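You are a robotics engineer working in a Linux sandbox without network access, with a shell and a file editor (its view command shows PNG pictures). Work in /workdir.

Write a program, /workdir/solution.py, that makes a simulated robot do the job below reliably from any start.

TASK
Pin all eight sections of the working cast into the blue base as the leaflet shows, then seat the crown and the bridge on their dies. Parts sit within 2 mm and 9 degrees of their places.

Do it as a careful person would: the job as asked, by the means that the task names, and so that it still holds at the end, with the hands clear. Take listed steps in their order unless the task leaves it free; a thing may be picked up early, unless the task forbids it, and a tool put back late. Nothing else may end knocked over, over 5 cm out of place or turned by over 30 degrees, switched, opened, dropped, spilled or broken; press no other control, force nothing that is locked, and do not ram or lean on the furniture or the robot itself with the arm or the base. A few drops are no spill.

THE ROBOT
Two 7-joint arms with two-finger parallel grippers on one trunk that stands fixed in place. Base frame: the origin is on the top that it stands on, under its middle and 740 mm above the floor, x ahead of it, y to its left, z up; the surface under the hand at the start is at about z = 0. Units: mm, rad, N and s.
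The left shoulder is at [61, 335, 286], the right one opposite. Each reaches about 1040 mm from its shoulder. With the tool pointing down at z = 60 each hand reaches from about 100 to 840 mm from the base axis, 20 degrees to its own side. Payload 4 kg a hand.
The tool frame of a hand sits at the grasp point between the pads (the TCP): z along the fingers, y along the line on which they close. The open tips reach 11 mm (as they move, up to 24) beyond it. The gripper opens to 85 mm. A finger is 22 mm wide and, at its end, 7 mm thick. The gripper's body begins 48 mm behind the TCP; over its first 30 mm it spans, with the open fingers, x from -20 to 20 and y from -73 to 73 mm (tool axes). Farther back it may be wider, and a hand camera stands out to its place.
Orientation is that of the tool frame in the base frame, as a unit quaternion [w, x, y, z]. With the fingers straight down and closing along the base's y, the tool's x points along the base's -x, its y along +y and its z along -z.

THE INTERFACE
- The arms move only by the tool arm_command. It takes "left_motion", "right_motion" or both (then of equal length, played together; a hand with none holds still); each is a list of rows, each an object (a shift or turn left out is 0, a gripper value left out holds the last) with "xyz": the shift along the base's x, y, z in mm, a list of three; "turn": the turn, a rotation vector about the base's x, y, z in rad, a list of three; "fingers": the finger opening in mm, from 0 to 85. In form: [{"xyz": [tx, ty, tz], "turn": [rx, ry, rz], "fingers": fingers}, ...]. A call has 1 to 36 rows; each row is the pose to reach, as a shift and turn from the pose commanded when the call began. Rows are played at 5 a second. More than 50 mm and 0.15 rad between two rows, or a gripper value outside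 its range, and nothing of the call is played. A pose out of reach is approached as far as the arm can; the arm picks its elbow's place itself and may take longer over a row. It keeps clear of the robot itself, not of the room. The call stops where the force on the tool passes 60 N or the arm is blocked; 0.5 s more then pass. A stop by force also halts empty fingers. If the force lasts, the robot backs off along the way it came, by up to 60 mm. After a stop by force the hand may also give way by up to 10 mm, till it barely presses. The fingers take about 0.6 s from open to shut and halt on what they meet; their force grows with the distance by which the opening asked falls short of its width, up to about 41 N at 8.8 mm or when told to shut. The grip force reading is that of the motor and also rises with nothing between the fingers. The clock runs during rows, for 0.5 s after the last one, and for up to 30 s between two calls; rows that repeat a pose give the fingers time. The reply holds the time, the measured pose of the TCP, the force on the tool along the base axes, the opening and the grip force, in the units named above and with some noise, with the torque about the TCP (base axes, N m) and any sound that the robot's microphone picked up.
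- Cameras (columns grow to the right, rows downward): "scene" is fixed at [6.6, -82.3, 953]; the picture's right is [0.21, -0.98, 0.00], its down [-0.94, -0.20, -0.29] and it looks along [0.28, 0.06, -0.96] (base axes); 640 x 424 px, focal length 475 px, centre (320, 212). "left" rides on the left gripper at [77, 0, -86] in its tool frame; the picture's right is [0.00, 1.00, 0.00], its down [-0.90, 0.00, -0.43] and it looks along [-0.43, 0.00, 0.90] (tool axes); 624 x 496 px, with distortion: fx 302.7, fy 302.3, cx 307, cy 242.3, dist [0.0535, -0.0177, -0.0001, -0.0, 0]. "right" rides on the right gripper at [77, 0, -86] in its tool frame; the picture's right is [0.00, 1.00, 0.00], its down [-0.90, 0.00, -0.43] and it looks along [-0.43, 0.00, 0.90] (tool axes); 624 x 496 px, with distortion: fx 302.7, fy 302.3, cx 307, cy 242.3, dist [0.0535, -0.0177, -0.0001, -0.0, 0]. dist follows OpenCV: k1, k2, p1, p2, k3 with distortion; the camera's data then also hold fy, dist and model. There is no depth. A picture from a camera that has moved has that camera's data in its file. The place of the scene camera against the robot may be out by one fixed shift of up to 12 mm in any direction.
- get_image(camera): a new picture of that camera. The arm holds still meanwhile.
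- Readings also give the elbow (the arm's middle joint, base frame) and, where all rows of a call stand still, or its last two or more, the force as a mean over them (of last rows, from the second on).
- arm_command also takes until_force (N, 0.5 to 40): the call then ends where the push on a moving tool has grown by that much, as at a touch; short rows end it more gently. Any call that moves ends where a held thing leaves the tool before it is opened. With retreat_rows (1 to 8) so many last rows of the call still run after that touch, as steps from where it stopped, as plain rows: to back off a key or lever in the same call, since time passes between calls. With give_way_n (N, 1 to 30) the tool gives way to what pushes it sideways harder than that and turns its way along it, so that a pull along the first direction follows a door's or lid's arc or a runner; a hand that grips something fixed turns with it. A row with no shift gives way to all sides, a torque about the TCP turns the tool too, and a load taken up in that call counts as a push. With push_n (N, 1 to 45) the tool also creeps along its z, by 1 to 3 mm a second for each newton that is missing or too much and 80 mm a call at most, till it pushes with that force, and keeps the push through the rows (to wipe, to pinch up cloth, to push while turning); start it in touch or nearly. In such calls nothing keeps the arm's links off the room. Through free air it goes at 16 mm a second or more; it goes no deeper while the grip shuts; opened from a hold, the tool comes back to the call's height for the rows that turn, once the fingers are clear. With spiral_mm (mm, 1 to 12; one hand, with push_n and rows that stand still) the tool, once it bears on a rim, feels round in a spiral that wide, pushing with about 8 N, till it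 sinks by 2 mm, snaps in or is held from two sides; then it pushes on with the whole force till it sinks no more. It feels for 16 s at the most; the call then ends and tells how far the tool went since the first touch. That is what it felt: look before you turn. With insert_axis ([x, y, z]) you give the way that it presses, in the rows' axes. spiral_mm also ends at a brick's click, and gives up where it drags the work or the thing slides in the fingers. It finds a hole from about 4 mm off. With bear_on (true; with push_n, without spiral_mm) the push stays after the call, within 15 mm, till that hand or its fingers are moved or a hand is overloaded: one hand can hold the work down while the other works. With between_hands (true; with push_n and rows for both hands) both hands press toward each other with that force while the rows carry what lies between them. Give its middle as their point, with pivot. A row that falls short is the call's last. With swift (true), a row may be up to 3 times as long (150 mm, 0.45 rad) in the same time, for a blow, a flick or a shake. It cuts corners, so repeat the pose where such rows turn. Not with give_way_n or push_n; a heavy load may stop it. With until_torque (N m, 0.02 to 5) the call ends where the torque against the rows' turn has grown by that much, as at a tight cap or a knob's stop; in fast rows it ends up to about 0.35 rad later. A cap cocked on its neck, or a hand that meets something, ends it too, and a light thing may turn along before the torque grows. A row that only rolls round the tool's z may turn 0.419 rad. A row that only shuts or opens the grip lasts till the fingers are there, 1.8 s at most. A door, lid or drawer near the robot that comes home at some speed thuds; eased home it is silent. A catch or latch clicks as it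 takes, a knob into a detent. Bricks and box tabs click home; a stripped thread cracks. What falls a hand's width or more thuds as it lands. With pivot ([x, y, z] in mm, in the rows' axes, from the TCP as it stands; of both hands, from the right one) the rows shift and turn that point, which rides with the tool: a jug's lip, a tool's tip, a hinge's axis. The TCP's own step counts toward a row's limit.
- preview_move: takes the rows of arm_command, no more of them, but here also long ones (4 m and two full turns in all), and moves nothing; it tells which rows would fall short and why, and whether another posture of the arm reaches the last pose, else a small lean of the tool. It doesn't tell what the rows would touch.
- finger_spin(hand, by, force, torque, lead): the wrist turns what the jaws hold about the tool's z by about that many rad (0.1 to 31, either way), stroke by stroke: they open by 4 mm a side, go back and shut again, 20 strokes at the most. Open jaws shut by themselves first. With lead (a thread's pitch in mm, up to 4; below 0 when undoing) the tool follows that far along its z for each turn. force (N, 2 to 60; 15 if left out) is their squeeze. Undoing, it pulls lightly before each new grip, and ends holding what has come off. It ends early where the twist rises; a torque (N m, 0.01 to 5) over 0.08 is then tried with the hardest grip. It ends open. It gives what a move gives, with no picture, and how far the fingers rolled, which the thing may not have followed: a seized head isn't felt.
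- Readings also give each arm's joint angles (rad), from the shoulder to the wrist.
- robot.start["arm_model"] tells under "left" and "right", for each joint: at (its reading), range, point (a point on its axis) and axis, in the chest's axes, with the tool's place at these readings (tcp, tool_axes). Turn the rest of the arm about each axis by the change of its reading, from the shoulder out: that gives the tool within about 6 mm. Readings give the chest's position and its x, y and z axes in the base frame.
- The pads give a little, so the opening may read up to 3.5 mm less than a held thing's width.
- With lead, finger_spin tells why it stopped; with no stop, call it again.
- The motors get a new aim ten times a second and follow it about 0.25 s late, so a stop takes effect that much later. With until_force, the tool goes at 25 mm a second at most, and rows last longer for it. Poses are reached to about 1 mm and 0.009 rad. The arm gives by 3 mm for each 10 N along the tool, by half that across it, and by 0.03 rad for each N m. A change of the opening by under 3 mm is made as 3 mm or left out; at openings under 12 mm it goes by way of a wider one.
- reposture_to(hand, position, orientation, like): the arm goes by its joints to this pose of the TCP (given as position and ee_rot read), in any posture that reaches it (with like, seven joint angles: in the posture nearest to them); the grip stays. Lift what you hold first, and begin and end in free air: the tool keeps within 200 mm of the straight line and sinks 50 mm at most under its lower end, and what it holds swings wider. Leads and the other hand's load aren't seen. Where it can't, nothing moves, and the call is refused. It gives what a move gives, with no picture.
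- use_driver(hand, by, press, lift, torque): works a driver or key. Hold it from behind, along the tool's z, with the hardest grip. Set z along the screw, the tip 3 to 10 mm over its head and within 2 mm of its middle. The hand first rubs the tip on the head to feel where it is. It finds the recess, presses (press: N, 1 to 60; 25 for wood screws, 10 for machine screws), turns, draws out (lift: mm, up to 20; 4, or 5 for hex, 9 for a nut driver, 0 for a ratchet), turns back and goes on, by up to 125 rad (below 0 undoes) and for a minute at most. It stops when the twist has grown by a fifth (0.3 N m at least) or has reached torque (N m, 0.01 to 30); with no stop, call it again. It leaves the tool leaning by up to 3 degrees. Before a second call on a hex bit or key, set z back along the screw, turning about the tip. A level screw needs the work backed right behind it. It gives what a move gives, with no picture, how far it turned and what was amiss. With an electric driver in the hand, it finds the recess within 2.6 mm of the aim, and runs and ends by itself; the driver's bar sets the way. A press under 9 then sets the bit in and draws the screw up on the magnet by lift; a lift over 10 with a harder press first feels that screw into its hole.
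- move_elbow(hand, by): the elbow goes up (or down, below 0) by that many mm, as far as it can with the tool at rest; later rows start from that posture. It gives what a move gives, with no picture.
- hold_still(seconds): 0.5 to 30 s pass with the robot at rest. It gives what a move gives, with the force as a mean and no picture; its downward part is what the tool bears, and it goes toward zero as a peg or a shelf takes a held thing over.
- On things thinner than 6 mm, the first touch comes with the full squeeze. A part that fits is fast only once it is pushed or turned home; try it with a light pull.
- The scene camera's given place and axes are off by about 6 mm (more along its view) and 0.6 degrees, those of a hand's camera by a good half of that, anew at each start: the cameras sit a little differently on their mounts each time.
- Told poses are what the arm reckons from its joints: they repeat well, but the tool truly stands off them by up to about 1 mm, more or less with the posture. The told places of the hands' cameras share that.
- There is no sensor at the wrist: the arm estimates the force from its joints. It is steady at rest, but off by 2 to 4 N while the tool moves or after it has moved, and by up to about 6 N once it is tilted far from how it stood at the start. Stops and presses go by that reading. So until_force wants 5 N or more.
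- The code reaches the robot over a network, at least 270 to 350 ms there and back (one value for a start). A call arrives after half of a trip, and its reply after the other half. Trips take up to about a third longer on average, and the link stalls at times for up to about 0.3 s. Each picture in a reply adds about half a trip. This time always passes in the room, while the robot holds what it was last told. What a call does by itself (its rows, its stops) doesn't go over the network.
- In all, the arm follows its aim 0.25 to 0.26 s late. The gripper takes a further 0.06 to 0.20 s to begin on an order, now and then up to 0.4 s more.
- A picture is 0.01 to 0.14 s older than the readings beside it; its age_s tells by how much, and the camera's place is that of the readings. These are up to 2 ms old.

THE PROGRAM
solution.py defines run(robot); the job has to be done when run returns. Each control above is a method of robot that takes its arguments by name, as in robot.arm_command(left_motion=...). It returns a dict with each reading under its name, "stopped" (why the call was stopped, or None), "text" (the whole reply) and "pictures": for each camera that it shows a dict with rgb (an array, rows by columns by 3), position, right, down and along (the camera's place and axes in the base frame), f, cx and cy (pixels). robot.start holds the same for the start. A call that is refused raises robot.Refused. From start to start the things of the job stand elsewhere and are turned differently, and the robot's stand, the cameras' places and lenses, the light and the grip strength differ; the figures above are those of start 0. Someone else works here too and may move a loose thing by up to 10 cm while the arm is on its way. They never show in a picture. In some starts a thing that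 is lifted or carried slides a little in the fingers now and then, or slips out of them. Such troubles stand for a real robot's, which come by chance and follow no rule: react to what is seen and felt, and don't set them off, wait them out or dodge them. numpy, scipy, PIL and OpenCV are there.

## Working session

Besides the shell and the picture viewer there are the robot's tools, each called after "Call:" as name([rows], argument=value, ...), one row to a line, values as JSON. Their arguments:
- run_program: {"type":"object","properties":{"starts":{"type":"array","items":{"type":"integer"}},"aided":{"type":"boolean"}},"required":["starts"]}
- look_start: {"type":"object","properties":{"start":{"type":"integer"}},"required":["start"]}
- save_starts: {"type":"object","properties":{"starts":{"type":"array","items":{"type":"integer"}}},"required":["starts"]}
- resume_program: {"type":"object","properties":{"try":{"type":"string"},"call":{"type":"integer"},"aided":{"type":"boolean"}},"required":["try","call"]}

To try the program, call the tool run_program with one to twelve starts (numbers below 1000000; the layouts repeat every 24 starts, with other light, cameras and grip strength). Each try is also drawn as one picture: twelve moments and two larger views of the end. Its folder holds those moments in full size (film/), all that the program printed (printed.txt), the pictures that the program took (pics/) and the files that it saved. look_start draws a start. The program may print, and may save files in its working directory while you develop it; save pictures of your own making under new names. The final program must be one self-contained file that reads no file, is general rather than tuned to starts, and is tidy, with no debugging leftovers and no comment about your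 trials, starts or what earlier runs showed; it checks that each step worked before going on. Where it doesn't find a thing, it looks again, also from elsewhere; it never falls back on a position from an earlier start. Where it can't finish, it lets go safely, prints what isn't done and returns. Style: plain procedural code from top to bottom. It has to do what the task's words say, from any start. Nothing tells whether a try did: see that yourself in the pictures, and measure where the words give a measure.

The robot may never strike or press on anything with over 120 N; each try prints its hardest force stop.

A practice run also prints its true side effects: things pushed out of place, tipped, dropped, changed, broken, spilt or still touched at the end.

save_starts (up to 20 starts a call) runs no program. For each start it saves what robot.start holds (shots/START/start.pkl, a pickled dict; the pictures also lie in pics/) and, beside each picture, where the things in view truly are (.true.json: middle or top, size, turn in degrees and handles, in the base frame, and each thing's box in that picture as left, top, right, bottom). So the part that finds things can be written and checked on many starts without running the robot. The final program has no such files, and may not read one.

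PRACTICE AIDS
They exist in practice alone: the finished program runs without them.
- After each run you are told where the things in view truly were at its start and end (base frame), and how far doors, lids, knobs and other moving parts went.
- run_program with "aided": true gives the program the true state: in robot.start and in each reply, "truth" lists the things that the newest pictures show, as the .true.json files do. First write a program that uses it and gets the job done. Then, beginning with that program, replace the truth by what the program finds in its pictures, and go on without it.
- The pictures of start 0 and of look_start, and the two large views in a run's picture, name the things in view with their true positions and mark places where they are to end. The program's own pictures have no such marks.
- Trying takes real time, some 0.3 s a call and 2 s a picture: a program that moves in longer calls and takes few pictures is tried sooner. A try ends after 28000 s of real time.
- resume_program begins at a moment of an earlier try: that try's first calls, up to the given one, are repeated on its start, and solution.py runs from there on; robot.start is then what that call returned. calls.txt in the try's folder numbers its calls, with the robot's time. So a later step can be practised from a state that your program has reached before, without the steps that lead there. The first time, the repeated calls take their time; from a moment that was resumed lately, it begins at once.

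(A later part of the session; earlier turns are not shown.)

```bash
cd /workdir && cat src/f_job.py; cat src/z_dev.py; cat exp/slip.py
```

```text
# ---------------------------------------------------------------- moving one part

def sight(hand, name):
    """Measures where the base or a holder stands; if it doesn't show, looks again from higher up."""
    pose = state.aim[hand]
    if locate(look(hand), name):
        return True
    higher = shift(z=120) @ pose
    shown = in_reach(hand, [higher]) and move(hand, [higher]) and locate(look(hand), name)
    return move(hand, [pose]) and shown


def grasp(part, plan, source):
    """Comes down on a part, looking as it goes, and grips it. Gives its pose in the tool's frame, or None."""
    hand, origin = plan.hand, state.where[part.name]
    for gap, back in (70, 36), (plan.width + PLAY, 0):
        fingers(hand, gap)
        if origin:
            shown, seen = sight(hand, origin), home(part, origin)
        else:
            seen, share = fit_loose([look(hand)], part, source, (1, 1, 0.6, 0.01, 0.01, 0.02))
            trace('refit', (seen - source)[:3, 3], round(share, 2))
            shown, seen = back == 0 or share > 0.25, seen if share > 0.4 else source
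        if not shown or distance(source, seen) > 15:
            return None
        source = seen
        fingers(hand, plan.width + PLAY)
        before = source @ plan.grip @ shift(z=-36)
        move(hand, [at_height(before, state.aim[hand][2, 3] - 5) if back else before @ shift(z=5)])
        if lower(hand, source @ plan.grip @ shift(z=-back), step=5) > 1.5:
            move(hand, [before @ shift(z=-15)], step=15)
            return None
    state.where[part.name], state.last = None, centre_of(part, source)
    fingers(hand, plan.width + 2)
    fingers(hand, plan.width - 3.4)
    state.loaded = True
    if not holding(hand):
        let_go(hand, plan.width)
        return None
    held = inverse(plan.grip)
    held[[0, 2], 3] = (inverse(tool(hand)) @ source)[[0, 2], 3]
    return held


def let_go(hand, width):
    """Opens the fingers gently and draws them back."""
    state.loaded = False
    fingers(hand, width + 1.5)
    fingers(hand, width + 6)
    move(hand, [state.aim[hand] @ shift(z=-40)], step=15)


def carry(hand, goal):
    """Takes a held part to a pose. Tells whether it got there, still held."""
    for _ in range(3):
        here = state.aim[hand]
        over_it = distance(here, at_height(goal, here[2, 3])) < 3 and angle(here, goal) < 0.15
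        path = [goal] if over_it else route(hand, here, goal)[1]
        arrived = bool(path) and move(hand, path)
        if not holding(hand):
            return False
        if arrived:
            return True
    return False


def show_held(part, hand, held, name):
    """Takes a picture of a held part, if the arm allows with the bare middle of the base behind it."""
    pose = state.aim[hand]
    eye, middle = (pose @ state.mount[hand])[:3, 3], centre_of(part, pose @ held)
    behind = eye + (middle - eye) * (eye[2] - BASE_TOP) / (eye[2] - middle[2])
    step = (state.place['base'][:3, 3] - behind) * (1, 1, 0)
    for share in (1, 0.5) if name == 'base' and np.linalg.norm(step) < 90 else ():
        goal = shift(*share * step) @ pose
        if np.isfinite(strain(hand, [goal])) and in_reach(hand, [goal, pose]):
            move(hand, [goal])
            break
    return look(hand)


def free_step(part, hand, held):
    """The shift that sets a held part down on a bare spot of the base, or None."""
    base, pose = state.place['base'], state.aim[hand]
    points = moved(pose @ held, np.vstack(part.bodies + part.pins))
    feet = points[points[:, 2] < points[:, 2].min() + 1.5]
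    tips = moved(pose, box((0, 0, tip_reach(finger_gap(hand))), (22, finger_gap(hand) + 16, 0)))
    standing = KDTree(np.vstack([moved(home(other, 'base'), other.skin)[:, :2] for other in parts_on('base')]
                                + [base[:2, 3] + (200, 0)]))
    holes = KDTree(moved(base, list(HOLES.values()))[:, :2])
    best = 1.5, None
    for spot in lattice(24, 30, 3):
        step = moved(base, (*spot, 0)) - (*feet[:, :2].mean(0), feet[:, 2].min())
        room = min(standing.query((np.vstack([points, tips]) + step)[:, :2])[0].min(),
                   holes.query((feet + step)[:, :2])[0].min() - 3,
                   *[cv2.pointPolygonTest(BASE_RIM, tuple(foot[:2]), True) for foot in moved(inverse(base), feet + step)])
        if room > best[0]:
            best = room, shift(*step)
    return best[1]


def feel_depth(part, hand, held):
    """Touches the base with a held part to learn how deep it sits, which pictures don't tell well."""
    pose, step = state.aim[hand], free_step(part, hand, held)
    ray = centre_of(part, pose @ held) - (pose @ state.mount[hand])[:3, 3]
    if step is None or ray[2] > -0.5 * np.linalg.norm(ray):
        return held
    over = at_height(step @ pose, pose[2, 3])
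    if not in_reach(hand, [over, step @ pose]) or not move(hand, [over]):
        return held
    felt = [lower(hand, shift(z=-5) @ step @ pose, step=1) - 5]
    while len(felt) < 4 and (len(felt) < 2 or abs(felt[-1] - felt[-2]) > 0.7):
        move(hand, [shift(z=5) @ state.aim[hand]])
        felt.append(lower(hand, shift(z=-5) @ step @ pose, step=0.7) - 5)
    trace('felt', np.round(felt, 1))
    move(hand, [over, pose])
    return inverse(pose) @ shift(*-ray * felt[-1] / ray[2]) @ pose @ held if -4 < felt[-1] < 12 else held


def insert(part, hand, held, width, name):
    """Puts a held part into the base or into its holder and lets go. Tells whether it did."""
    beside = [np.sign(other.teeth[0] - part.teeth[0]) for other in parts_on('base')
              if name == 'base' and np.abs(np.subtract.outer(other.teeth, part.teeth)).min() == 1]
    away = -0.45 * sum(beside)
    for count, aside in enumerate([(away, 0), (away + 0.6, 0), (away - 0.6, 0), (0, 0),
                                   (1.4, 0), (-1.4, 0), (0, 1.3), (0, -1.3)]):
        if not carry(hand, shift(z=44) @ home(part, name) @ inverse(held)):
            return False
        view = show_held(part, hand, held, name)
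        if not holding(hand) or abs(finger_gap(hand) - width) > 2:
            return False
        seen = fit_held(view, part, held)
        locate(view, name, [moved(view.tool @ seen, body) for body in part.bodies])
        slid = np.linalg.norm(centre_of(part, seen) - centre_of(part, held))
        if name == 'base' and (slid > 0.9 or count == 2):
            seen = fit_held(view, part, feel_depth(part, hand, seen))
        held = seen
        move(hand, [at_height(home(part, name) @ inverse(held), state.aim[hand][2, 3]),
                    shift(z=30) @ home(part, name) @ inverse(held)])
        view = look(hand)
        if not locate(view, name, [moved(view.tool @ held, body) for body in part.bodies]):
            sight(hand, name)
        goal = home(part, name) @ shift(*aside) @ inverse(held)
        if distance(goal, at_height(state.aim[hand], goal[2, 3])) > 10:
            continue
        move(hand, [shift(z=part.reach + 16) @ goal])
        left = lower(hand, shift(z=-2) @ goal, step=1) - 2
        trace('LEFT', part.name, np.round(aside, 2), round(left, 1), moved(inverse(goal @ held), (tool(hand) @ held)[:3, 3]))
        if left < part.reach - 1.6 and holding(hand):
            let_go(hand, finger_gap(hand))
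            return True
        move(hand, [shift(z=44) @ goal], step=15)
    return False


def check_seat(part, hand, name):
    """Looks whether a part that was just let go is home; in doubt, from several sides."""
    fingers(hand, 70)
    view = look(hand)
    locate(view, name)
    state.last = centre_of(part, home(part, name))
    if sitting([view], part, name) > 0.08 or sitting([view] + views_round(state.last), part, name) > 0:
        state.where[part.name] = name
    else:
        state.misfit = home(part, name)
        trace('NOT SEATED')


def on_table(part, pose):
    """A pose turned like the given one in which a part touches the table with its centre over the origin."""
    lowest = moved(pose, part.whole)[:, 2].min()
    return shift(*-centre_of(part, pose)[:2], -lowest) @ pose


def set_down(part, hand, held, pose):
    """Lays a held part down in a pose or, if the arm can't get there, on what lies under the hand."""
    goal = pose @ inverse(held)
    if holding(hand) and not carry(hand, shift(z=30) @ goal):
        goal = at_height(state.aim[hand], goal[2, 3])
    state.last = tool(hand)[:3, 3] * (1, 1, 0)
    if holding(hand):
        lower(hand, shift(z=-4) @ goal, step=1.5)
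        let_go(hand, finger_gap(hand))
    else:
        state.misses += 1
        trace('LOST', state.last)


def approach(plan, source, onward):
    """Takes a plan's hand over the part, if the robot can go on from there to grip it and along a path."""
    hand, start = plan.hand, source @ plan.grip
    before = start @ shift(z=-36)
    trace('plan', round(plan.cost, 2), plan.hand, plan.grip[:3, 2], plan.grip[:3, 3], round(plan.width, 1), plan.drop)
    over = min((shift(z=z) @ before for z in (64, 48, 32, 16)), key=lambda pose: np.floor(strain(hand, [pose])))
    known = len(state.refused[hand])
    if calibrate(hand) and travel(hand, over, [before, start] + onward, plan.width + PLAY):
        state.busy = hand
        return True
    if len(state.refused[hand]) == known:
        state.refused[hand].append(start)
    return False


def take(part, holds, source, target):
    """Brings a hand to a part and grips it. Gives the plan followed and the part's pose in the tool's frame, or Nones."""
    for _ in range(6):
        ways = plans(holds, source, target)
        if not ways:
            break
        plan = ways[state.misses // 2 % len(ways)]
        if approach(plan, source, plan.path):
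            return plan, grasp(part, plan, source)
    return None, None


def transfer(part, source, name, target=None, holds=None):
    """Takes a part to the base, to its holder or, with no name, to a pose on the table.

    Tells whether there was a way to try. Whatever happens, the hand ends empty.
    """
    origin = state.where[part.name]
    target = home(part, name) if name else target
    plan, held = take(part, holds or grips(part, source, target), source, target)
    if held is None:
        state.misses += plan is not None
        return plan is not None
    hand, lifted = plan.hand, shift(z=16 if source[2, 2] > 0.8 else 4) @ state.aim[plan.hand]
    move(hand, [lifted] if origin else [lifted, lifted @ shift(z=-25)], step=8)
    state.misfit = None
    for goal in (name, origin) if name else ():
        if goal and holding(hand) and insert(part, hand, held, plan.width, goal):
            check_seat(part, hand, goal)
            return True
    if name and holding(hand):
        # It doesn't fit the way it is held, so it has to be looked at and taken anew.
        state.misfit, target = source, shift(*free_spots()[0]) @ on_table(part, source)
    set_down(part, hand, held, target)
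    return True


# ---------------------------------------------------------------- when a part is hard to reach, or has fallen

HARD = 4.3  # a plan that costs more needs a steeply slanting hand or passes close by something
HAUL = 43  # a holder is slid this far, once at the most


def elbow_room(points):
    """How far points on the table lie from the robot's mast and columns, and from the leaflet."""
    x, y, _ = moved(inverse(state.place['leaflet']), points).T
    off_robot = [np.hypot(*(points - foot).T[:2]) - radius for foot, _, radius in robot_rods('left')[2:]]
    return np.min(off_robot + [np.maximum(-y, np.abs(x) - 210)], 0)


def troubles(name, poses):
    """How hard it would be to fetch each part of a holder in its turn, if the holder stood in each of these poses."""
    place, where, costs = state.place[name], dict(state.where), []
    for part in PARTS:
        if where[part.name] == name:
            target = home(part, 'base')
            holds = grips(part, home(part, name), target)
            for pose in poses:
                state.place[name] = pose
                map_obstacles(without=part)
                cramp = max(0, 2.8 - elbow_room(home(part, name)[None, :3, 3])[0] / 30)
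                costs.append(min(effort(holds, home(part, name), target), 8) + cramp)
            state.place[name] = place
        state.where[part.name] = 'base'
    state.where = where
    return np.reshape(costs, (-1, len(poses)))


def haul(name):
    """Slides a holder a little, by a part that stands in it, to bring its parts into reach. Tells whether it did."""
    if name in state.hauled:
        return False
    others = KDTree(np.vstack([moved(state.place[other], SKIN[other]) for other in SKIN if other != name]))
    place = state.place[name]
    poses = [shift(HAUL * np.cos(way), HAUL * np.sin(way)) @ place @ turn(z=yaw)
             for way in np.radians(range(0, 360, 45)) for yaw in (0, 0.25, -0.25)]
    rims = [moved(pose, SKIN[name]) for pose in poses]
    poses = [pose for pose, rim in zip(poses, rims) if min(others.query(rim)[0].min(), elbow_room(rim).min()) > 10]
    if not poses:
        return False
    costs = (troubles(name, poses) ** 2).sum(0) + [25 * angle(pose, place) for pose in poses]
    for part in sorted(parts_on(name), key=lambda part: -len(part.pins)):
        # On a single pin the holder may swivel, which takes its middle farther.
        step = between(place, poses[costs.argmin()], 1 if len(part.pins) > 1 else 0.8) @ inverse(place)
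        source = home(part, name)
        for plan in plans(grips(part, source, source, may_drop=False), source, source)[:4]:
            hand, end = plan.hand, step @ source @ plan.grip
            trace('HAUL', name, (step @ place - place)[:2, 3], round(yaw_of(step), 2), part.name)
            if np.isfinite(strain(hand, [end])) and approach(plan, source, [end]):
                gripped = grasp(part, plan, source) is not None
                if gripped:
                    move(hand, [step @ state.aim[hand]], step=4)
                    let_go(hand, finger_gap(hand))
                    state.place[name] = step @ state.place[name]
                    state.hauled.append(name)
                state.where[part.name] = name
                move(hand, [shift(z=50) @ state.aim[hand]])
                return sight(hand, name) and gripped
    return False


def find(part):
    """Searches for a part, first round where it last was. Gives its pose, or None."""
    for middle in [state.last] + [state.place[name][:3, 3] for name in SKIN]:
        for spot in stray_spots(views_round(middle, rise=170), part, middle) + [centre_of(part, home(part, 'base'))]:
            views = views_round(spot)
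            pose = loose_pose(views, part, spot)
            for name in part.holder, 'base':
                seat = home(part, name)
                there = pose is not None and distance(pose @ part.centre, seat @ part.centre) < 1.5 and pose[2, 2] > 0.98
                if there or (np.hypot(*(centre_of(part, seat) - spot)[:2]) < 15 and sitting(views, part, name) > 0):
                    state.where[part.name] = name
                    return seat
            if pose is not None:
                state.last = centre_of(part, pose)
                return pose
    return None


def free_spots():
    """A few places on the table with room all round."""
    flat = lattice(160, 460, 20) + (280, 0)
    points = np.c_[flat, np.zeros(len(flat))]
    room = np.minimum(state.obstacles.query(points)[0], elbow_room(points) - 60).clip(max=90)
    score, spots = room - 0.1 * np.linalg.norm(points - state.place['base'][:3, 3], axis=1), []
    while len(spots) < 3:
        spots.append(points[score.argmax()])
        score[np.linalg.norm(points - spots[-1], axis=1) < 120] = -np.inf
    return spots


def steady_rests(part):
    """The ways in which a part stays lying when it is laid down a little askew, all clearly different."""
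    corners, found = hull_of(part, part.bodies), []
    tilts = [turn(0.26 * np.cos(way), 0.26 * np.sin(way)) for way in np.radians(range(0, 360, 30))]
    rises = [(min(-moved(tilt @ pose, corners)[:, 2].min() + (tilt @ pose)[2, 3] for tilt in tilts) - pose[2, 3], pose)
             for pose in rests(part)]
    for rise, pose in sorted(rises, key=lambda item: -item[0]):
        if rise > 0.05 and all(pose[2, :3] @ other[2, :3] < 0.85 for other in found):
            found.append(on_table(part, pose @ inverse(part.centre)))
    return found


def stagings(part, lying, spots):
    """Poses on free spots for a part that lies in a certain way, and how hard it is to stand it up from each."""
    poses = [level(*spot, yaw) @ lying for spot in spots for yaw in np.radians(range(0, 360, 45))]
    costs = np.full(len(poses), np.inf)
    for name in 'base', part.holder:
        target = home(part, name)
        holds = [hold for hold in grips(part, poses[0], target) if any(
            np.isfinite(strain(hand, [target @ hold.grip @ turn(z=flip)])) for hand in HANDS for flip in (0, np.pi))]
        costs = np.minimum(costs, [effort(holds, pose, target) for pose in poses])
    return poses, costs


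def tipped(part, pose):
    """A lying section raised till it nearly stands on its pins. Let go like that, it falls back."""
    axis = np.cross(pose[:3, 2], (0, 0, 1))
    return shift(*centre_of(part, pose)[:2]) @ on_table(part, turn(*1.29 * axis) @ pose)


def relay(part, source):
    """Lays a part on a free spot, turned so that it can be stood up from there, or nearer to that.

    Tells whether there was a way to try.
    """
    ways, spots = steady_rests(part), free_spots()
    staged = [stagings(part, lying, spots) for lying in ways]
    nearest = max(ways, key=lambda lying: lying[2, :3] @ source[2, :3])
    options = [(40, None, None)]
    for lying, (poses, costs) in zip(ways, staged):
        detour = min(later.min() + 12 - 6 * lying[2, :3] @ other[2, :3] for other, (_, later) in zip(ways, staged))
        if part.pins and lying[2, :3] @ source[2, :3] < -0.8:
            poses = [tipped(part, pose) for pose in poses]
        holds = grips(part, source, poses[0], may_drop=False, rough=lying is nearest)
        for cost, pose in sorted(zip(np.minimum(costs, detour), poses), key=lambda item: item[0]) if holds else ():
            fresh = all(distance(pose, old) > 30 or angle(pose, old) > 0.4 for old in state.laid)
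            if fresh and cost + holds[0].cost < min(total for total, _, _ in options):
                options.append((cost + effort(holds, source, pose), pose, holds))
    for total, pose, holds in sorted(options, key=lambda option: option[0])[:3]:
        trace('RELAY', round(total, 2), pose is not None and (pose[:3, 3].round(), pose[2, :3].round(1)), np.array([min(costs) for _, costs in staged]))
        if total < 40 and transfer(part, source, None, pose, holds):
            state.laid.append(pose)
            return True
    return False


# ---------------------------------------------------------------- the job

def fit_in(part):
    """Brings a part to its seat in the base from wherever it is. Tells whether it ends there."""
    state.misses, state.misfit, state.laid = 0, None, []
    for _ in range(12):
        origin = state.where[part.name]
        source = home(part, origin) if origin else find(part)
        origin = state.where[part.name]
        if origin == 'base' or source is None:
            break
        # A part that lies on its side is first stood up in its holder.
        names = ['base'] if origin else ['base', part.holder] if source[2, 2] > 0.8 else [part.holder, 'base']
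        if not (any(transfer(part, source, name) for name in names) or (origin and haul(origin)) or relay(part, source)):
            break
    return state.where[part.name] == 'base'


def begin(robot):
    state.robot, state.reply = robot, robot.start
    state.limits = {hand: np.array(robot.start['arm_model'][hand]['range']) for hand in HANDS}
    state.aim = {hand: tool(hand) for hand in HANDS}
    state.asked = {hand: 85 for hand in HANDS}
    state.mount = {hand: inverse(tool(hand)) @ camera_pose(robot.start['pictures'][hand]) for hand in HANDS}
    state.where = {part.name: part.holder for part in PARTS}
    state.refused = {hand: [] for hand in HANDS}
    state.camera_fix, state.busy, state.loaded, state.hauled = {}, None, False, []


def prepare():
    """Readies the cameras of the hands that will be needed, and brings cramped holders into reach."""
    needed = []
    for part in PARTS:
        source, target = home(part, part.holder), home(part, 'base')
        for plan in plans(grips(part, source, target), source, target)[:1]:
            state.busy = plan.hand
            needed.append(plan.hand)
    map_obstacles()
    for hand in reversed(dict.fromkeys(needed)):
        calibrate(hand)
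        state.busy = hand
    for name in HOLDERS:
        if troubles(name, [state.place[name]]).max() > HARD:
            haul(name)


def fit_all(parts):
    """Seats parts in turn, looks at the result from several sides, and tries once more with what isn't home."""
    for part in parts:
        trace('=====', part.name)
        fit_in(part)
    trace('=====', 'end')
    views = views_round(state.place['base'][:3, 3])
    for part in parts:
        if state.where[part.name] == 'base':
            state.where[part.name], state.last = None, centre_of(part, home(part, 'base'))
            trace('final', round(sitting(views, part, 'base'), 2))
            if sitting(views, part, 'base') > -0.03:
                state.where[part.name] = 'base'
        fit_in(part)


def run(robot):
    begin(robot)
    if not survey():
        print('Not done: the base, the holders and the leaflet were not all found.')
        return
    prepare()
    fit_all([part for part in PARTS if part.kind != 'cap'])
    pinned = {tooth for part in parts_on('base') for tooth in part.teeth}
    fit_all([part for part in PARTS if part.kind == 'cap' and pinned.issuperset(part.teeth)])
    for hand in HANDS:
        park(hand)
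    missing = [part.name for part in PARTS if state.where[part.name] != 'base']
    print('Not seated: ' + ', '.join(missing) if missing else 'All sections, the bridge and the crown are seated.')

import pickle, traceback, time
np.set_printoptions(precision=2, suppress=True, linewidth=200)
LOG = []; SHOTS = []
def trace(*a):
    LOG.append('%6.1f ' % state.reply['clock'] + ' '.join(str(x) for x in a))
def trace_move(hand, goal):
    r = state.reply; t = tool(hand); why = r['stopped'] or ''
    why = 'TOUCH' if 'as much as was asked' in why else why[:110]
    heard = [l for l in r['text'].split('\n') if 'heard' in l]
    trace('    mv', hand[0], t[:3, 3].round(1), (t - goal)[:3, 3].round(1), 'F', r[hand + '_force'], 'gap', r[hand + '_finger_gap'], r[hand + '_grasp_force'], why, heard or '')
_look = look
def look(hand):
    import sys
    r = state.robot.get_image(camera=hand); v = make_view(hand, r['pictures'][hand])
    SHOTS.append(dict(hand=hand, picture=r['pictures'][hand], reply={k: x for k, x in state.reply.items() if k not in ('pictures', 'truth')}, truth=r.get('truth'), by=sys._getframe(1).f_code.co_name,
                      part=getattr(sys._getframe(1).f_locals.get('part'), 'name', None), held=sys._getframe(1).f_locals.get('held'),
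                      state=pickle.loads(pickle.dumps({k: x for k, x in vars(state).items() if k not in ('robot', 'reply', 'obstacles')}))))
    trace('    pic', len(SHOTS) - 1)
    return v
_run = run
def run(robot):
    t = time.process_time()
    try:
        _run(robot)
    except Exception:
        LOG.append(traceback.format_exc()); print('CRASH', traceback.format_exc()[-400:])
    finally:
        trace('cpu', round(time.process_time() - t))
        open('log.txt', 'w').write('\n'.join(LOG) + '\n')
        pickle.dump(SHOTS, open('shots.pkl', 'wb'))

_fit_in = fit_in; HOOK = SimpleNamespace(part=None, done=set(), rng=None, rows=0)
def fit_in(part):
    if HOOK.rng is None: HOOK.rng = np.random.default_rng(int(abs(state.robot.start['left_position'][0] * 10 + state.robot.start['right_position'][1] * 1000)) + SEED)
    HOOK.part = part if part.name not in HOOK.done and HOOK.rng.random() < SHARE else None
    HOOK.done.add(part.name)
    if not _fit_in(part): raise RuntimeError('gave up')
    return True
_send = send
def send(hand, poses, gap=None, **options):
    import sys
    if HOOK.part and state.loaded and gap is None and not options and len(poses) > 5 and sys._getframe(2).f_code.co_name == 'carry':
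        k = HOOK.rng.integers(0, len(poses) - 2)
        poses = poses[:k + 3]; wide = state.asked[hand] + 12
        rows = [as_row(state.aim[hand], pose, wide if n >= k else None) for n, pose in enumerate(poses)]
        state.reply = state.robot.arm_command(**{hand + '_motion': rows}); state.aim[hand] = poses[-1]
        trace('HOOK', tool(hand)[:3, 3].round())
        HOOK.part = None
        _send(hand, [state.aim[hand]], state.asked[hand])
        return 'slipped'
    return _send(hand, poses, gap, **options)
SEED, SHARE = 1, 0.3
```

```bash
cd /workdir && cat lg.py rec.py off.py cs.py mkcases.py | head -150; ls runs | tail -30
```

```text
import sys,re,glob
d,a=sys.argv[1],sys.argv[2]
L=open(glob.glob('/workdir/runs/'+d+'/log.txt')[0]).read().split('\n')
i=next(n for n,l in enumerate(L) if '===== '+a in l); j=next((n for n,l in enumerate(L) if n>i and '=====' in l),len(L))
pat=sys.argv[3] if len(sys.argv)>3 else r'^(?!.*(preview ok|    mv|    pic| base \[))'
for l in L[i:j]:
    if re.search(pat,l): print(l[:int(sys.argv[4]) if len(sys.argv)>4 else 140])
import sys,glob,re,pickle
from off import KEY
pat=sys.argv[1]; only=sys.argv[2] if len(sys.argv)>2 else ''; lim=int(sys.argv[3]) if len(sys.argv)>3 else 400
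for d in sorted(glob.glob('/workdir/runs/'+pat+'*'),key=lambda d:int(d.split('start')[1])):
    L=open(d+'/log.txt').read().split('\n'); S=pickle.load(open(d+'/shots.pkl','rb'))
    part=None; out=''; pic=0; hooked=False
    def flush():
        if hooked and only in part: print(d.split('start')[1],part,out if len(out)<lim else out[:lim]+' …'+out[-40:])
    for l in L:
        w=l[7:].strip()
        if w.startswith('====='): flush(); part=w[6:]; out=''; hooked=False
        elif w.startswith('pic'): pic=int(w.split()[1])
        elif w.startswith('HOOK') or 'left the tool' in w: hooked=True; out=' drop'+re.sub(r'[. ]+',' ',w[4:] if w[0]=='H' else w[5:26])
        elif w.startswith('spot'): out+=' s'+w.split()[-1]
        elif w.startswith('LOOSE'):
            t=next((t for s in S[pic::-1][:3] for t in s['truth'] or [] if part in KEY and KEY[part] in t['name']),None)
            out+=f" #{pic}L"+re.sub(r'array|[(),]|\.\d*(?=[ ,\]])|(?<=[\[ ]) +','',w[5:].replace(' 0.',' ',1))+(' T'+str([round(x) for x in t['centre']]).replace(',','') if t else ' T?')
        elif w.startswith('plan'): out+=' '+w.split()[2][0]+w.split()[1][:3]
        elif w.startswith('LEFT'): out+=' in'+re.search(r'\] (\S+)',w).group(1)
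        elif w.startswith('refit'): out+=' rf'+w.split()[-1]
        elif w.startswith('preview') and 'ok' not in w[:11]: out+='!'
        elif re.match('[A-Z]{3}|refused',w): out+=' '+w.split()[0]
        elif w.startswith('mv') and ('limit' in w or 'blocked' in w): out+=' FORCE'
    flush()
from dev import *
import glob
KEY={'two-molar section':'two-molar','single molar section':'single molar','three-tooth section':'three-tooth','incisor section':'incisor','blue die':'blue-tipped','toothless section':'toothless','green die':'green-tipped','red die':'red-tipped','bridge':'bridge','crown':'crown'}
BY={p.name:p for p in PARTS}
def tr(s,name): return next((t for t in s['truth'] or [] if KEY[name] in t['name']),None)
def shots0(d): return pickle.load(open(glob.glob('/workdir/runs/'+d+'*/shots.pkl')[0] if '/' not in d else d+'/shots.pkl','rb'))
def shots(d):
    A=shots0(d)
    if 'mount' in A[0]['state']: return A
    M={};D={}
    for hand in HANDS:
        T=[];C=[]
        for s in A:
            if s['hand']==hand: state.reply=s['reply']; T.append(tool(hand)); C.append(camera_pose(s['picture']))
        if not T: continue
        X=np.array([np.c_[t[:3,:3],np.eye(3)] for t in T]); Y=np.array([(c-t)[:3,3] for t,c in zip(T,C)])-X[:,:,:3]@[76.8,0,-86]
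        x=np.linalg.lstsq(np.vstack([X.reshape(-1,6),np.eye(6)[:3]*2]),np.r_[Y.ravel(),0,0,0],rcond=None)[0]
        M[hand]=shift(*(x[:3]+[76.8,0,-86])); M[hand][:3,:3]=Rotation.from_matrix([t[:3,:3].T@c[:3,:3] for t,c in zip(T,C)]).mean().as_matrix(); D[hand]=x[3:]
    for s in A:
        s['state']['mount']=M
        for h in s['state'].get('base',{}): s['state']['base'][h]=shift(*-D[h])@s['state']['base'][h]
    return A
def view_of(s):
    vars(state).update(pickle.loads(pickle.dumps(s['state']))); state.reply=s['reply']; return make_view(s['hand'],s['picture'])
def overlay(v,items,box=None,k=3,tag=''):
    im=cv2.resize(v.rgb.astype(np.uint8),None,fx=k,fy=k,interpolation=cv2.INTER_CUBIC)
    for pts,col in items:
        for q in project(v,pts) if len(pts) else []: cv2.circle(im,tuple(((q+.5)*k-.5).round().astype(int).tolist()),1 if k>2 else 0,col,-1)
    if box is not None:
        im=cv2.copyMakeBorder(im,600,600,600,600,cv2.BORDER_CONSTANT); x0,y0=int(box[0]*k)+600,int(box[2]*k)+600
        im=im[y0:y0+round((box[3]-box[2])*k),x0:x0+round((box[1]-box[0])*k)]
    im=np.ascontiguousarray(im[::-1,::-1]); cv2.putText(im,tag,(3,14),0,.45,(255,0,0),1); return im
def tile(t,cols,out='/workdir/v/a.png'):
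    t=list(t)
    while len(t)%cols: t.append(t[0]*0)
    cv2.imwrite(out,np.vstack([np.hstack(t[i:i+cols]) for i in range(0,len(t),cols)])[:,:,::-1])
def six(p): return np.r_[p[:3,3],np.degrees(rotation_vector(p))]
from off import *
import sys,time
CASES=pickle.load(open('cases.pkl','rb'))
def load(n):
    c=CASES[n]; vars(state).update(pickle.loads(pickle.dumps(c['state']))); state.reply=c['reply']; state.misfit=None; state.refused={h:[] for h in HANDS}; state.misses=0; state.laid=[]; state.limits=getattr(state,'limits',None) or {h:np.array(state.model[h]['range']) for h in HANDS}
    return BY[c['part']],c['pose']
def pic(n,half=40,k=3):
    c=CASES[n]; S=shots0(c['run']); v=view_of(S[c['pic']-1]); part,pose=load(n); q=project(v,centre_of(part,pose))
    pts,_=outline(v,pose,part.bodies+part.pins,step=3)
    return overlay(v,[(moved(pose,pts),(255,0,0))],(q[0]-half,q[0]+half,q[1]-half,q[1]+half),k,f"{n} {part.name[:9]}")
if __name__=='__main__':
    tile([pic(int(n),75,2) for n in sys.argv[1:]],5)
from off import *
import sys,re,os
def job(d):
    L=open(d+'/log.txt').read().split('\n'); S=pickle.load(open(d+'/shots.pkl','rb')); out=[]; pic=0; part=None
    for l in L:
        w=l[7:].strip()
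        if w.startswith('====='): part=BY.get(w[6:])
        elif w.startswith('pic'): pic=int(w.split()[1])
        elif w.startswith('LOOSE') and part and 'False' not in w:
            c=np.array([float(x) for x in re.search(r'\[(.*?)\]',w).group(1).replace(',',' ').split()])
            t=next((t for s in S[pic::-1][:3] for t in s['truth'] or [] if KEY[part.name] in t['name']),None)
            if t and np.linalg.norm(c-t['centre'])<9 and not any(o['part']==part.name and np.linalg.norm(o['c']-c)<5 for o in out):
                sh=[s for s in S[pic-2:pic+1] if s['by']=='views_from']
                views=[view_of(s) for s in sh]
                pose=loose_pose(views,part,c)
                if pose is not None: out.append(dict(run=os.path.basename(d),part=part.name,c=c,pose=pose,state=sh[-1]['state'],pic=pic,reply=sh[-1]['reply']))
    return out
if __name__=='__main__':
    import multiprocessing as mp
    R=sum(mp.Pool(2).map(job,sorted(glob.glob('runs/'+sys.argv[1]+'*')),1),[])
    old=[c for c in pickle.load(open('cases.pkl','rb')) if not c['run'].startswith(sys.argv[1])] if os.path.exists('cases.pkl') else []
    pickle.dump(old+R,open('cases.pkl','wb'))
    for n,c in enumerate(old+R): print(n,c['run'],c['part'],c['c'],c['pose'][2,:3].round(2),c['pic'])
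027_start19
027_start3
027_start4
027_start7
027_start8
028_start40
028_start41
028_start42
028_start43
028_start44
028_start45
028_start46
028_start47
028_start48
028_start49
028_start50
028_start51
029_start49
030_start52
030_start53
030_start54
030_start55
030_start56
030_start57
030_start58
030_start59
030_start60
030_start61
030_start62
030_start63
```

```bash
cd /workdir && export OMP_NUM_THREADS=1; python lg.py 030_start63 crown . 170 | grep -v 'preview ok' | head -120
```

```text
 793.0 ===== crown
 793.0 plan 2.34 left [ 0.  0. -1.] [ 2.23 -0.   39.88] 11.7 1.333333333333333
 799.6     mv l [ 163.1 -130.6  153.1] [-0.1  0.2  0.2] F [0.8, -0.5, -1.0] gap 70.8 0.0  
 799.6     pic 67
 799.6 locate left holder [ 0.26 -0.15  0.  ] -0.29 0.89 0.89
 802.0     mv l [ 163.1 -130.6  152.7] [-0.1  0.1 -0.2] F [0.9, -0.5, -1.1] gap 20.0 0.1  
 803.2     mv l [ 163.4 -131.1  147.8] [ 0.6  0.  -0.1] F [3.0, 1.2, 1.3] gap 20.0 0.1  
 806.4     mv l [ 162.8 -131.4   88.8] [-0.  -0.3 -0.1] F [1.5, 0.0, -1.2] gap 20.0 0.0  
 806.4     pic 68
 806.4 locate left holder [-0.15 -0.06  0.  ] -0.09 0.8 0.04
 808.4     mv l [ 162.4 -131.2   83.6] [-0.4 -0.2 -0.3] F [2.1, 0.2, 0.1] gap 20.0 0.1  
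 810.6     mv l [ 162.2 -130.8   53. ] [-0.6  0.2  0.1] F [1.1, 0.2, 0.5] gap 20.0 0.0  
 811.9     mv l [ 162.3 -130.8   53.2] [-0.5  0.2  0.3] F [1.1, 0.2, 0.6] gap 14.1 0.0  
 813.3     mv l [ 162.3 -130.8   53.1] [-0.5  0.2  0.2] F [1.2, 0.4, 0.6] gap 11.7 18.8  
 814.9     mv l [ 162.4 -131.1   68.9] [-0.4 -0.1  0. ] F [1.6, -0.3, -1.8] gap 11.7 19.2  
 817.5 HOOK [ 213. -154.  136.]
 818.9     mv l [ 212.9 -154.1  135.5] [-0.4 -0.1 -0.5] F [0.9, 0.7, -1.0] gap 7.7 0.1  
 820.5     mv l [ 213.1 -154.2  136.5] [ 0.2 -0.1  1. ] F [1.2, 0.5, -1.6] gap 3.3 0.0  
 822.0     mv l [ 213.1 -154.2  136.4] [ 0.2 -0.1  0.9] F [1.1, 0.5, -1.6] gap 0.0 30.5  
 822.0 LOST [ 213.1 -154.2    0. ]
 827.4     mv l [ 213.7 -154.1  136.1] [0.7 0.1 0.1] F [1.6, -0.7, -2.4] gap 0.0 30.5  
 832.1     mv l [ 213.4 -154.   244.9] [0.3 0.2 0.9] F [2.7, 0.0, -0.2] gap 0.0 30.3  
 833.7     mv l [ 213.3 -154.2  244.5] [ 0.1 -0.1  0.2] F [2.8, 0.1, -0.3] gap 85.1 0.0  
 834.9     mv l [ 213.3 -154.2  244.5] [0.2 0.  0.5] F [2.7, 0.1, -0.2] gap 85.1 0.0  
 834.9     pic 69
 840.8     mv l [ 213.7 -154.5  244. ] [ 0.6 -0.3  0. ] F [0.8, 0.2, 0.6] gap 85.1 0.0  
 841.8     mv l [ 213.6 -154.5  244. ] [ 0.5 -0.3  0. ] F [0.8, 0.3, 0.6] gap 85.1 0.0  
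 843.1     mv l [ 213.6 -154.5  244. ] [ 0.5 -0.3  0. ] F [0.9, 0.1, 0.5] gap 85.1 0.0  
 843.1     pic 70
 849.0     mv l [ 212.6 -154.   243.5] [-0.5  0.2 -0.5] F [1.8, 0.6, -0.7] gap 85.1 0.0  
 850.2     mv l [ 213.5 -153.6  244.3] [0.4 0.6 0.3] F [1.4, 0.4, -1.7] gap 85.1 0.1  
 850.2     pic 71
 850.2 base [ 0.25 -0.61] [0. 0.] 0.08 0
 850.2 base [ 0.66 -0.31] [-0.23 -0.02] -0.06 1
 850.2 base [-0.01 -0.78] [-0. -0.] 0.09 0
 850.2 spot [ 199.1 -147.2    5. ] 0.4
 850.2 preview left hand would fall short: row 7, 8, 9 (row 7: joint 6, 7 at its end (1 is at the shoulder); short by 1.0 mm and 1.082 rad; another posture of the arm rea
 854.3     mv l [ 212.4 -154.   380.5] [-0.8  0.   0.5] F [1.1, 0.5, -0.7] gap 85.1 0.0  
 868.5     mv l [ 199.1 -147.5  379.5] [ 0.  -0.3 -0.5] F [2.9, -0.7, -0.5] gap 85.1 0.0  
 871.3     mv l [ 199.5 -147.3  135.9] [ 0.4 -0.1 -0.1] F [1.2, -0.3, -0.3] gap 85.1 0.0  
 872.5     mv l [ 199.3 -147.1  114.4] [0.2 0.1 0.4] F [0.3, 1.1, -0.7] gap 85.1 0.1  
 872.5     pic 72
 877.8     mv l [ 199.2 -147.6  135.8] [ 0.1 -0.4 -0.2] F [1.8, -1.6, 0.7] gap 85.1 0.1  
 879.0     mv l [ 199.  -147.2  113.4] [-0.1  0.  -0.6] F [0.3, 0.0, -0.7] gap 85.1 0.2  
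 879.0     pic 73
 884.9     mv l [ 199.1 -147.3  135.6] [ 0.  -0.1 -0.4] F [2.8, 0.8, -0.3] gap 85.1 0.0  
 885.9     mv l [ 199.  -147.3  136.1] [-0.1 -0.1  0.1] F [2.8, 0.7, -0.5] gap 85.1 0.1  
 887.1     mv l [ 199.1 -146.6  113.8] [ 0.   0.6 -0.2] F [1.3, 0.6, 0.9] gap 85.1 0.1  
 887.1     pic 74
 887.1 base [ 0.1  -0.23] [ 0. -0.] 0.18 0
 887.1 base [ 0.48 -0.33] [0.01 0.15] 0.04 3
 887.1 base [ 0.26 -0.45] [0. 0.] 0.12 0
 887.1 LOOSE 0.66 (array([ 198.8, -148.7,    3.6]), 0, 64)
 887.1 plan 5.42 left [-0.   -0.28 -0.96] [ 0.    4.74 43.08] 10.5 0.0
 887.1 preview left hand would fall short: row 7, 8, 9, 10, 11, 12 (row 7: joint 6, 7 at its end (1 is at the shoulder); short by 1.0 mm and 1.257 rad; another posture of
 896.6     mv l [ 198.5 -146.8  380.3] [-0.6  0.2  0.3] F [1.0, 0.2, -1.5] gap 85.1 0.0  
 905.5     mv l [ 185.2 -142.2  380.3] [-0.3  0.   0.3] F [1.2, 1.2, 0.0] gap 85.1 0.1  
 908.9     mv l [ 185.6 -141.6  126.1] [ 0.1  0.6 -0.4] F [2.4, -0.1, -0.7] gap 85.1 0.2  
 910.5     mv l [ 185.5 -141.7  126.4] [-0.   0.3 -0. ] F [2.5, -0.1, -0.5] gap 70.4 0.1  
 910.5     pic 75
 910.5 refit [-0.29 -0.26 -0.01] 0.9
 912.6     mv l [ 185.5 -141.7  126.3] [-0.   0.3 -0.1] F [2.4, 0.0, -0.6] gap 18.7 0.0  
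 913.9     mv l [ 185.5 -142.4  121.5] [0.3 0.1 0.1] F [1.4, -0.9, 1.1] gap 18.7 0.0  
 917.1     mv l [ 185.7 -142.2   62.3] [ 0.5  0.3 -0.2] F [1.8, -0.5, 0.1] gap 18.7 0.1  
 917.1     pic 76
 917.1 refit [ 0.21  0.66 -0.01] 0.6
 918.9     mv l [ 187.1 -141.8   58. ] [0.4 0.6 0.3] F [0.4, 0.5, 0.0] gap 18.7 0.1  
 921.1     mv l [ 194.3 -146.4   28.1] [-0.1 -0.2  0.2] F [0.4, 0.4, 0.9] gap 18.7 0.1  
 922.3     mv l [ 194.3 -146.4   28.1] [-0.1 -0.2  0.2] F [0.3, 0.4, 0.8] gap 12.8 0.1  
 924.1     mv l [ 194.5 -147.4   30.5] [ 0.1 -1.2  2.6] F [-0.3, 0.7, -0.2] gap 12.1 0.0 stopped in row 1 (left hand): the held thing left the tool; the commanded pose is
 926.6     mv l [ 187.8 -144.8   71.1] [-0.4 -1.7  3.2] F [2.7, 0.1, -2.8] gap 6.4 0.0  
 927.6     mv l [ 188.  -144.7   70.7] [ 0.2  0.1 -0.4] F [2.7, 0.3, -2.9] gap 8.4 0.0  
 932.6     mv l [ 172.8 -132.9  135.5] [ 0.8  0.3 -0.5] F [0.7, -1.2, -1.5] gap 3.3 0.0  
 935.1     mv l [ 166.8 -129.6  101.9] [-0.2 -0.1 -0.8] F [1.3, -1.0, -0.3] gap 3.3 0.1  
 936.6     mv l [ 166.6 -129.4  102.1] [-0.4  0.1 -0.3] F [1.2, -1.0, -0.2] gap 0.0 30.7  
 936.6 LOST [ 166.6 -129.4    0. ]
 936.6 preview left hand would fall short: row 7, 8 (row 7: joint 6, 7 at its end (1 is at the shoulder); short by 1.0 mm and 0.401 rad; another posture of the arm reache
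 939.8     mv l [ 167.  -129.4  380. ] [0.  0.1 0. ] F [0.8, -0.8, -1.0] gap 0.0 30.1  
 952.2     mv l [ 166.5 -129.4  379.6] [-0.1 -0.  -0.4] F [0.2, 0.9, -1.1] gap 0.0 30.7  
 954.4     mv l [ 166.8 -128.8  243.6] [ 0.2  0.6 -0.4] F [2.1, 1.2, 0.6] gap 0.0 30.8  
 956.2     mv l [ 166.8 -128.9  244. ] [0.1 0.3 0.1] F [2.0, 1.2, 0.6] gap 85.1 0.1  
 957.4     mv l [ 166.8 -128.9  244. ] [0.2 0.5 0. ] F [2.0, 1.2, 0.5] gap 85.1 0.1  
 957.4     pic 77
 962.5     mv l [ 166.4 -129.1  244.1] [-0.2  0.3  0.1] F [1.3, -0.1, -1.0] gap 85.1 0.1  
 963.7     mv l [ 166.4 -129.1  244.2] [-0.2  0.3  0.2] F [1.4, -0.1, -1.0] gap 85.1 0.0  
 963.7     pic 78
 969.6     mv l [ 166.6 -130.   243.9] [ 0.  -0.6 -0.1] F [1.6, -1.2, -1.5] gap 85.1 0.1  
 970.6     mv l [ 166.5 -130.   244.1] [-0.1 -0.6  0.1] F [1.4, -1.2, -1.4] gap 85.1 0.0  
 971.8     mv l [ 166.6 -129.9  244.1] [ 0.  -0.5  0.1] F [0.3, -0.1, -1.8] gap 85.1 0.1  
 971.8     pic 79
 971.8 base [ 0.13 -0.41] [0. 0.] 0.1 0
 971.8 base [ 0.38 -0.35] [0.01 0.09] 0.01 1
 971.8 base [ 0.28 -0.75] [0. 0.] 0.04 0
 971.8 spot [ 200.6 -149.4    5. ] 0.4
 971.8 preview left hand would fall short: row 7, 8, 9 (row 7: joint 6, 7 at its end (1 is at the shoulder); short by 1.0 mm and 1.047 rad; another posture of the arm rea
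 975.7     mv l [ 166.9 -129.6  380.1] [ 0.3 -0.   0.1] F [1.5, -1.0, -0.3] gap 85.1 0.0  
 988.8     mv l [ 200.8 -149.6  379.8] [ 0.2 -0.2 -0.2] F [2.0, 0.8, -1.5] gap 85.1 0.0  
 991.6     mv l [ 200.8 -149.4  135.8] [ 0.2  0.  -0.2] F [2.0, -0.1, 0.3] gap 85.1 0.0  
 992.8     mv l [ 199.9 -149.   114.4] [-0.7  0.4  0.4] F [0.3, 0.5, -0.7] gap 85.1 0.1  
 992.8     pic 80
 992.8 preview left hand would fall short: row 6, 7 (row 6: the arm would meet the robot's body; short by 0.0 mm and 1.78 rad; another posture of the arm reaches the last
 996.4     mv l [ 200.6 -148.8  380.6] [0.2 0.5 0.6] F [0.2, 0.6, -1.1] gap 85.1 0.1  
1006.4     mv l [ 200.2 -149.   380. ] [-0.4  0.4  0. ] F [3.1, 1.0, 0.2] gap 85.1 0.0  
1011.6     mv l [ 200.8 -149.3  135.6] [ 0.2  0.1 -0.4] F [1.9, 0.2, -0.3] gap 85.1 0.1  
1012.8     mv l [ 200.8 -149.1  113.8] [ 0.2  0.3 -0.2] F [0.6, -0.9, 0.6] gap 85.1 0.0  
1012.8     pic 81
1012.8 base [ 0.   -0.25] [0. 0.] 0.18 0
1012.8 base [ 0.04 -0.1 ] [0.13 0.39] 0.07 1
1012.8 LOOSE 0.63 (array([ 200.3, -150.6,    3.6]), 0, -129)
1012.8 plan 4.66 left [ 0.    0.14 -0.99] [-0.   -1.02 41.83] 10.9 0.0
1012.8 preview left hand would fall short: row 11, 12, 13, 14 (row 11: joint 6, 7 at its end (1 is at the shoulder); short by 3.0 mm and 1.361 rad; another posture of the
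1019.5     mv l [ 200.2 -149.   380.7] [-0.5  0.3  0.7] F [0.9, -0.6, 0.4] gap 85.1 0.0  
1028.8     mv l [ 195.4 -146.7  380.1] [-0.1 -0.   0.1] F [1.2, -0.4, -0.9] gap 85.1 0.0  
1032.1     mv l [ 194.9 -146.3  126.1] [-0.6  0.4 -0.2] F [1.7, 0.7, 0.7] gap 85.1 0.1  
1033.6     mv l [ 195.  -146.4  126.3] [-0.3  0.1  0.1] F [1.8, 0.7, 0.6] gap 70.4 0.0  
1033.6     pic 82
1033.6 refit [ 0.17 -0.49 -0.05] 0.81
1035.6     mv l [ 195.  -146.4  126.3] [-0.3  0.1  0.1] F [1.8, 0.8, 0.7] gap 19.1 0.1  
1036.8     mv l [ 196.5 -147.5  120.8] [ 0.8 -0.4 -0.4] F [0.3, 0.8, 0.1] gap 19.1 0.0  
1040.1     mv l [ 196.  -147.    62.8] [0.3 0.1 0.6] F [1.5, 0.3, 1.6] gap 19.1 0.0  
```

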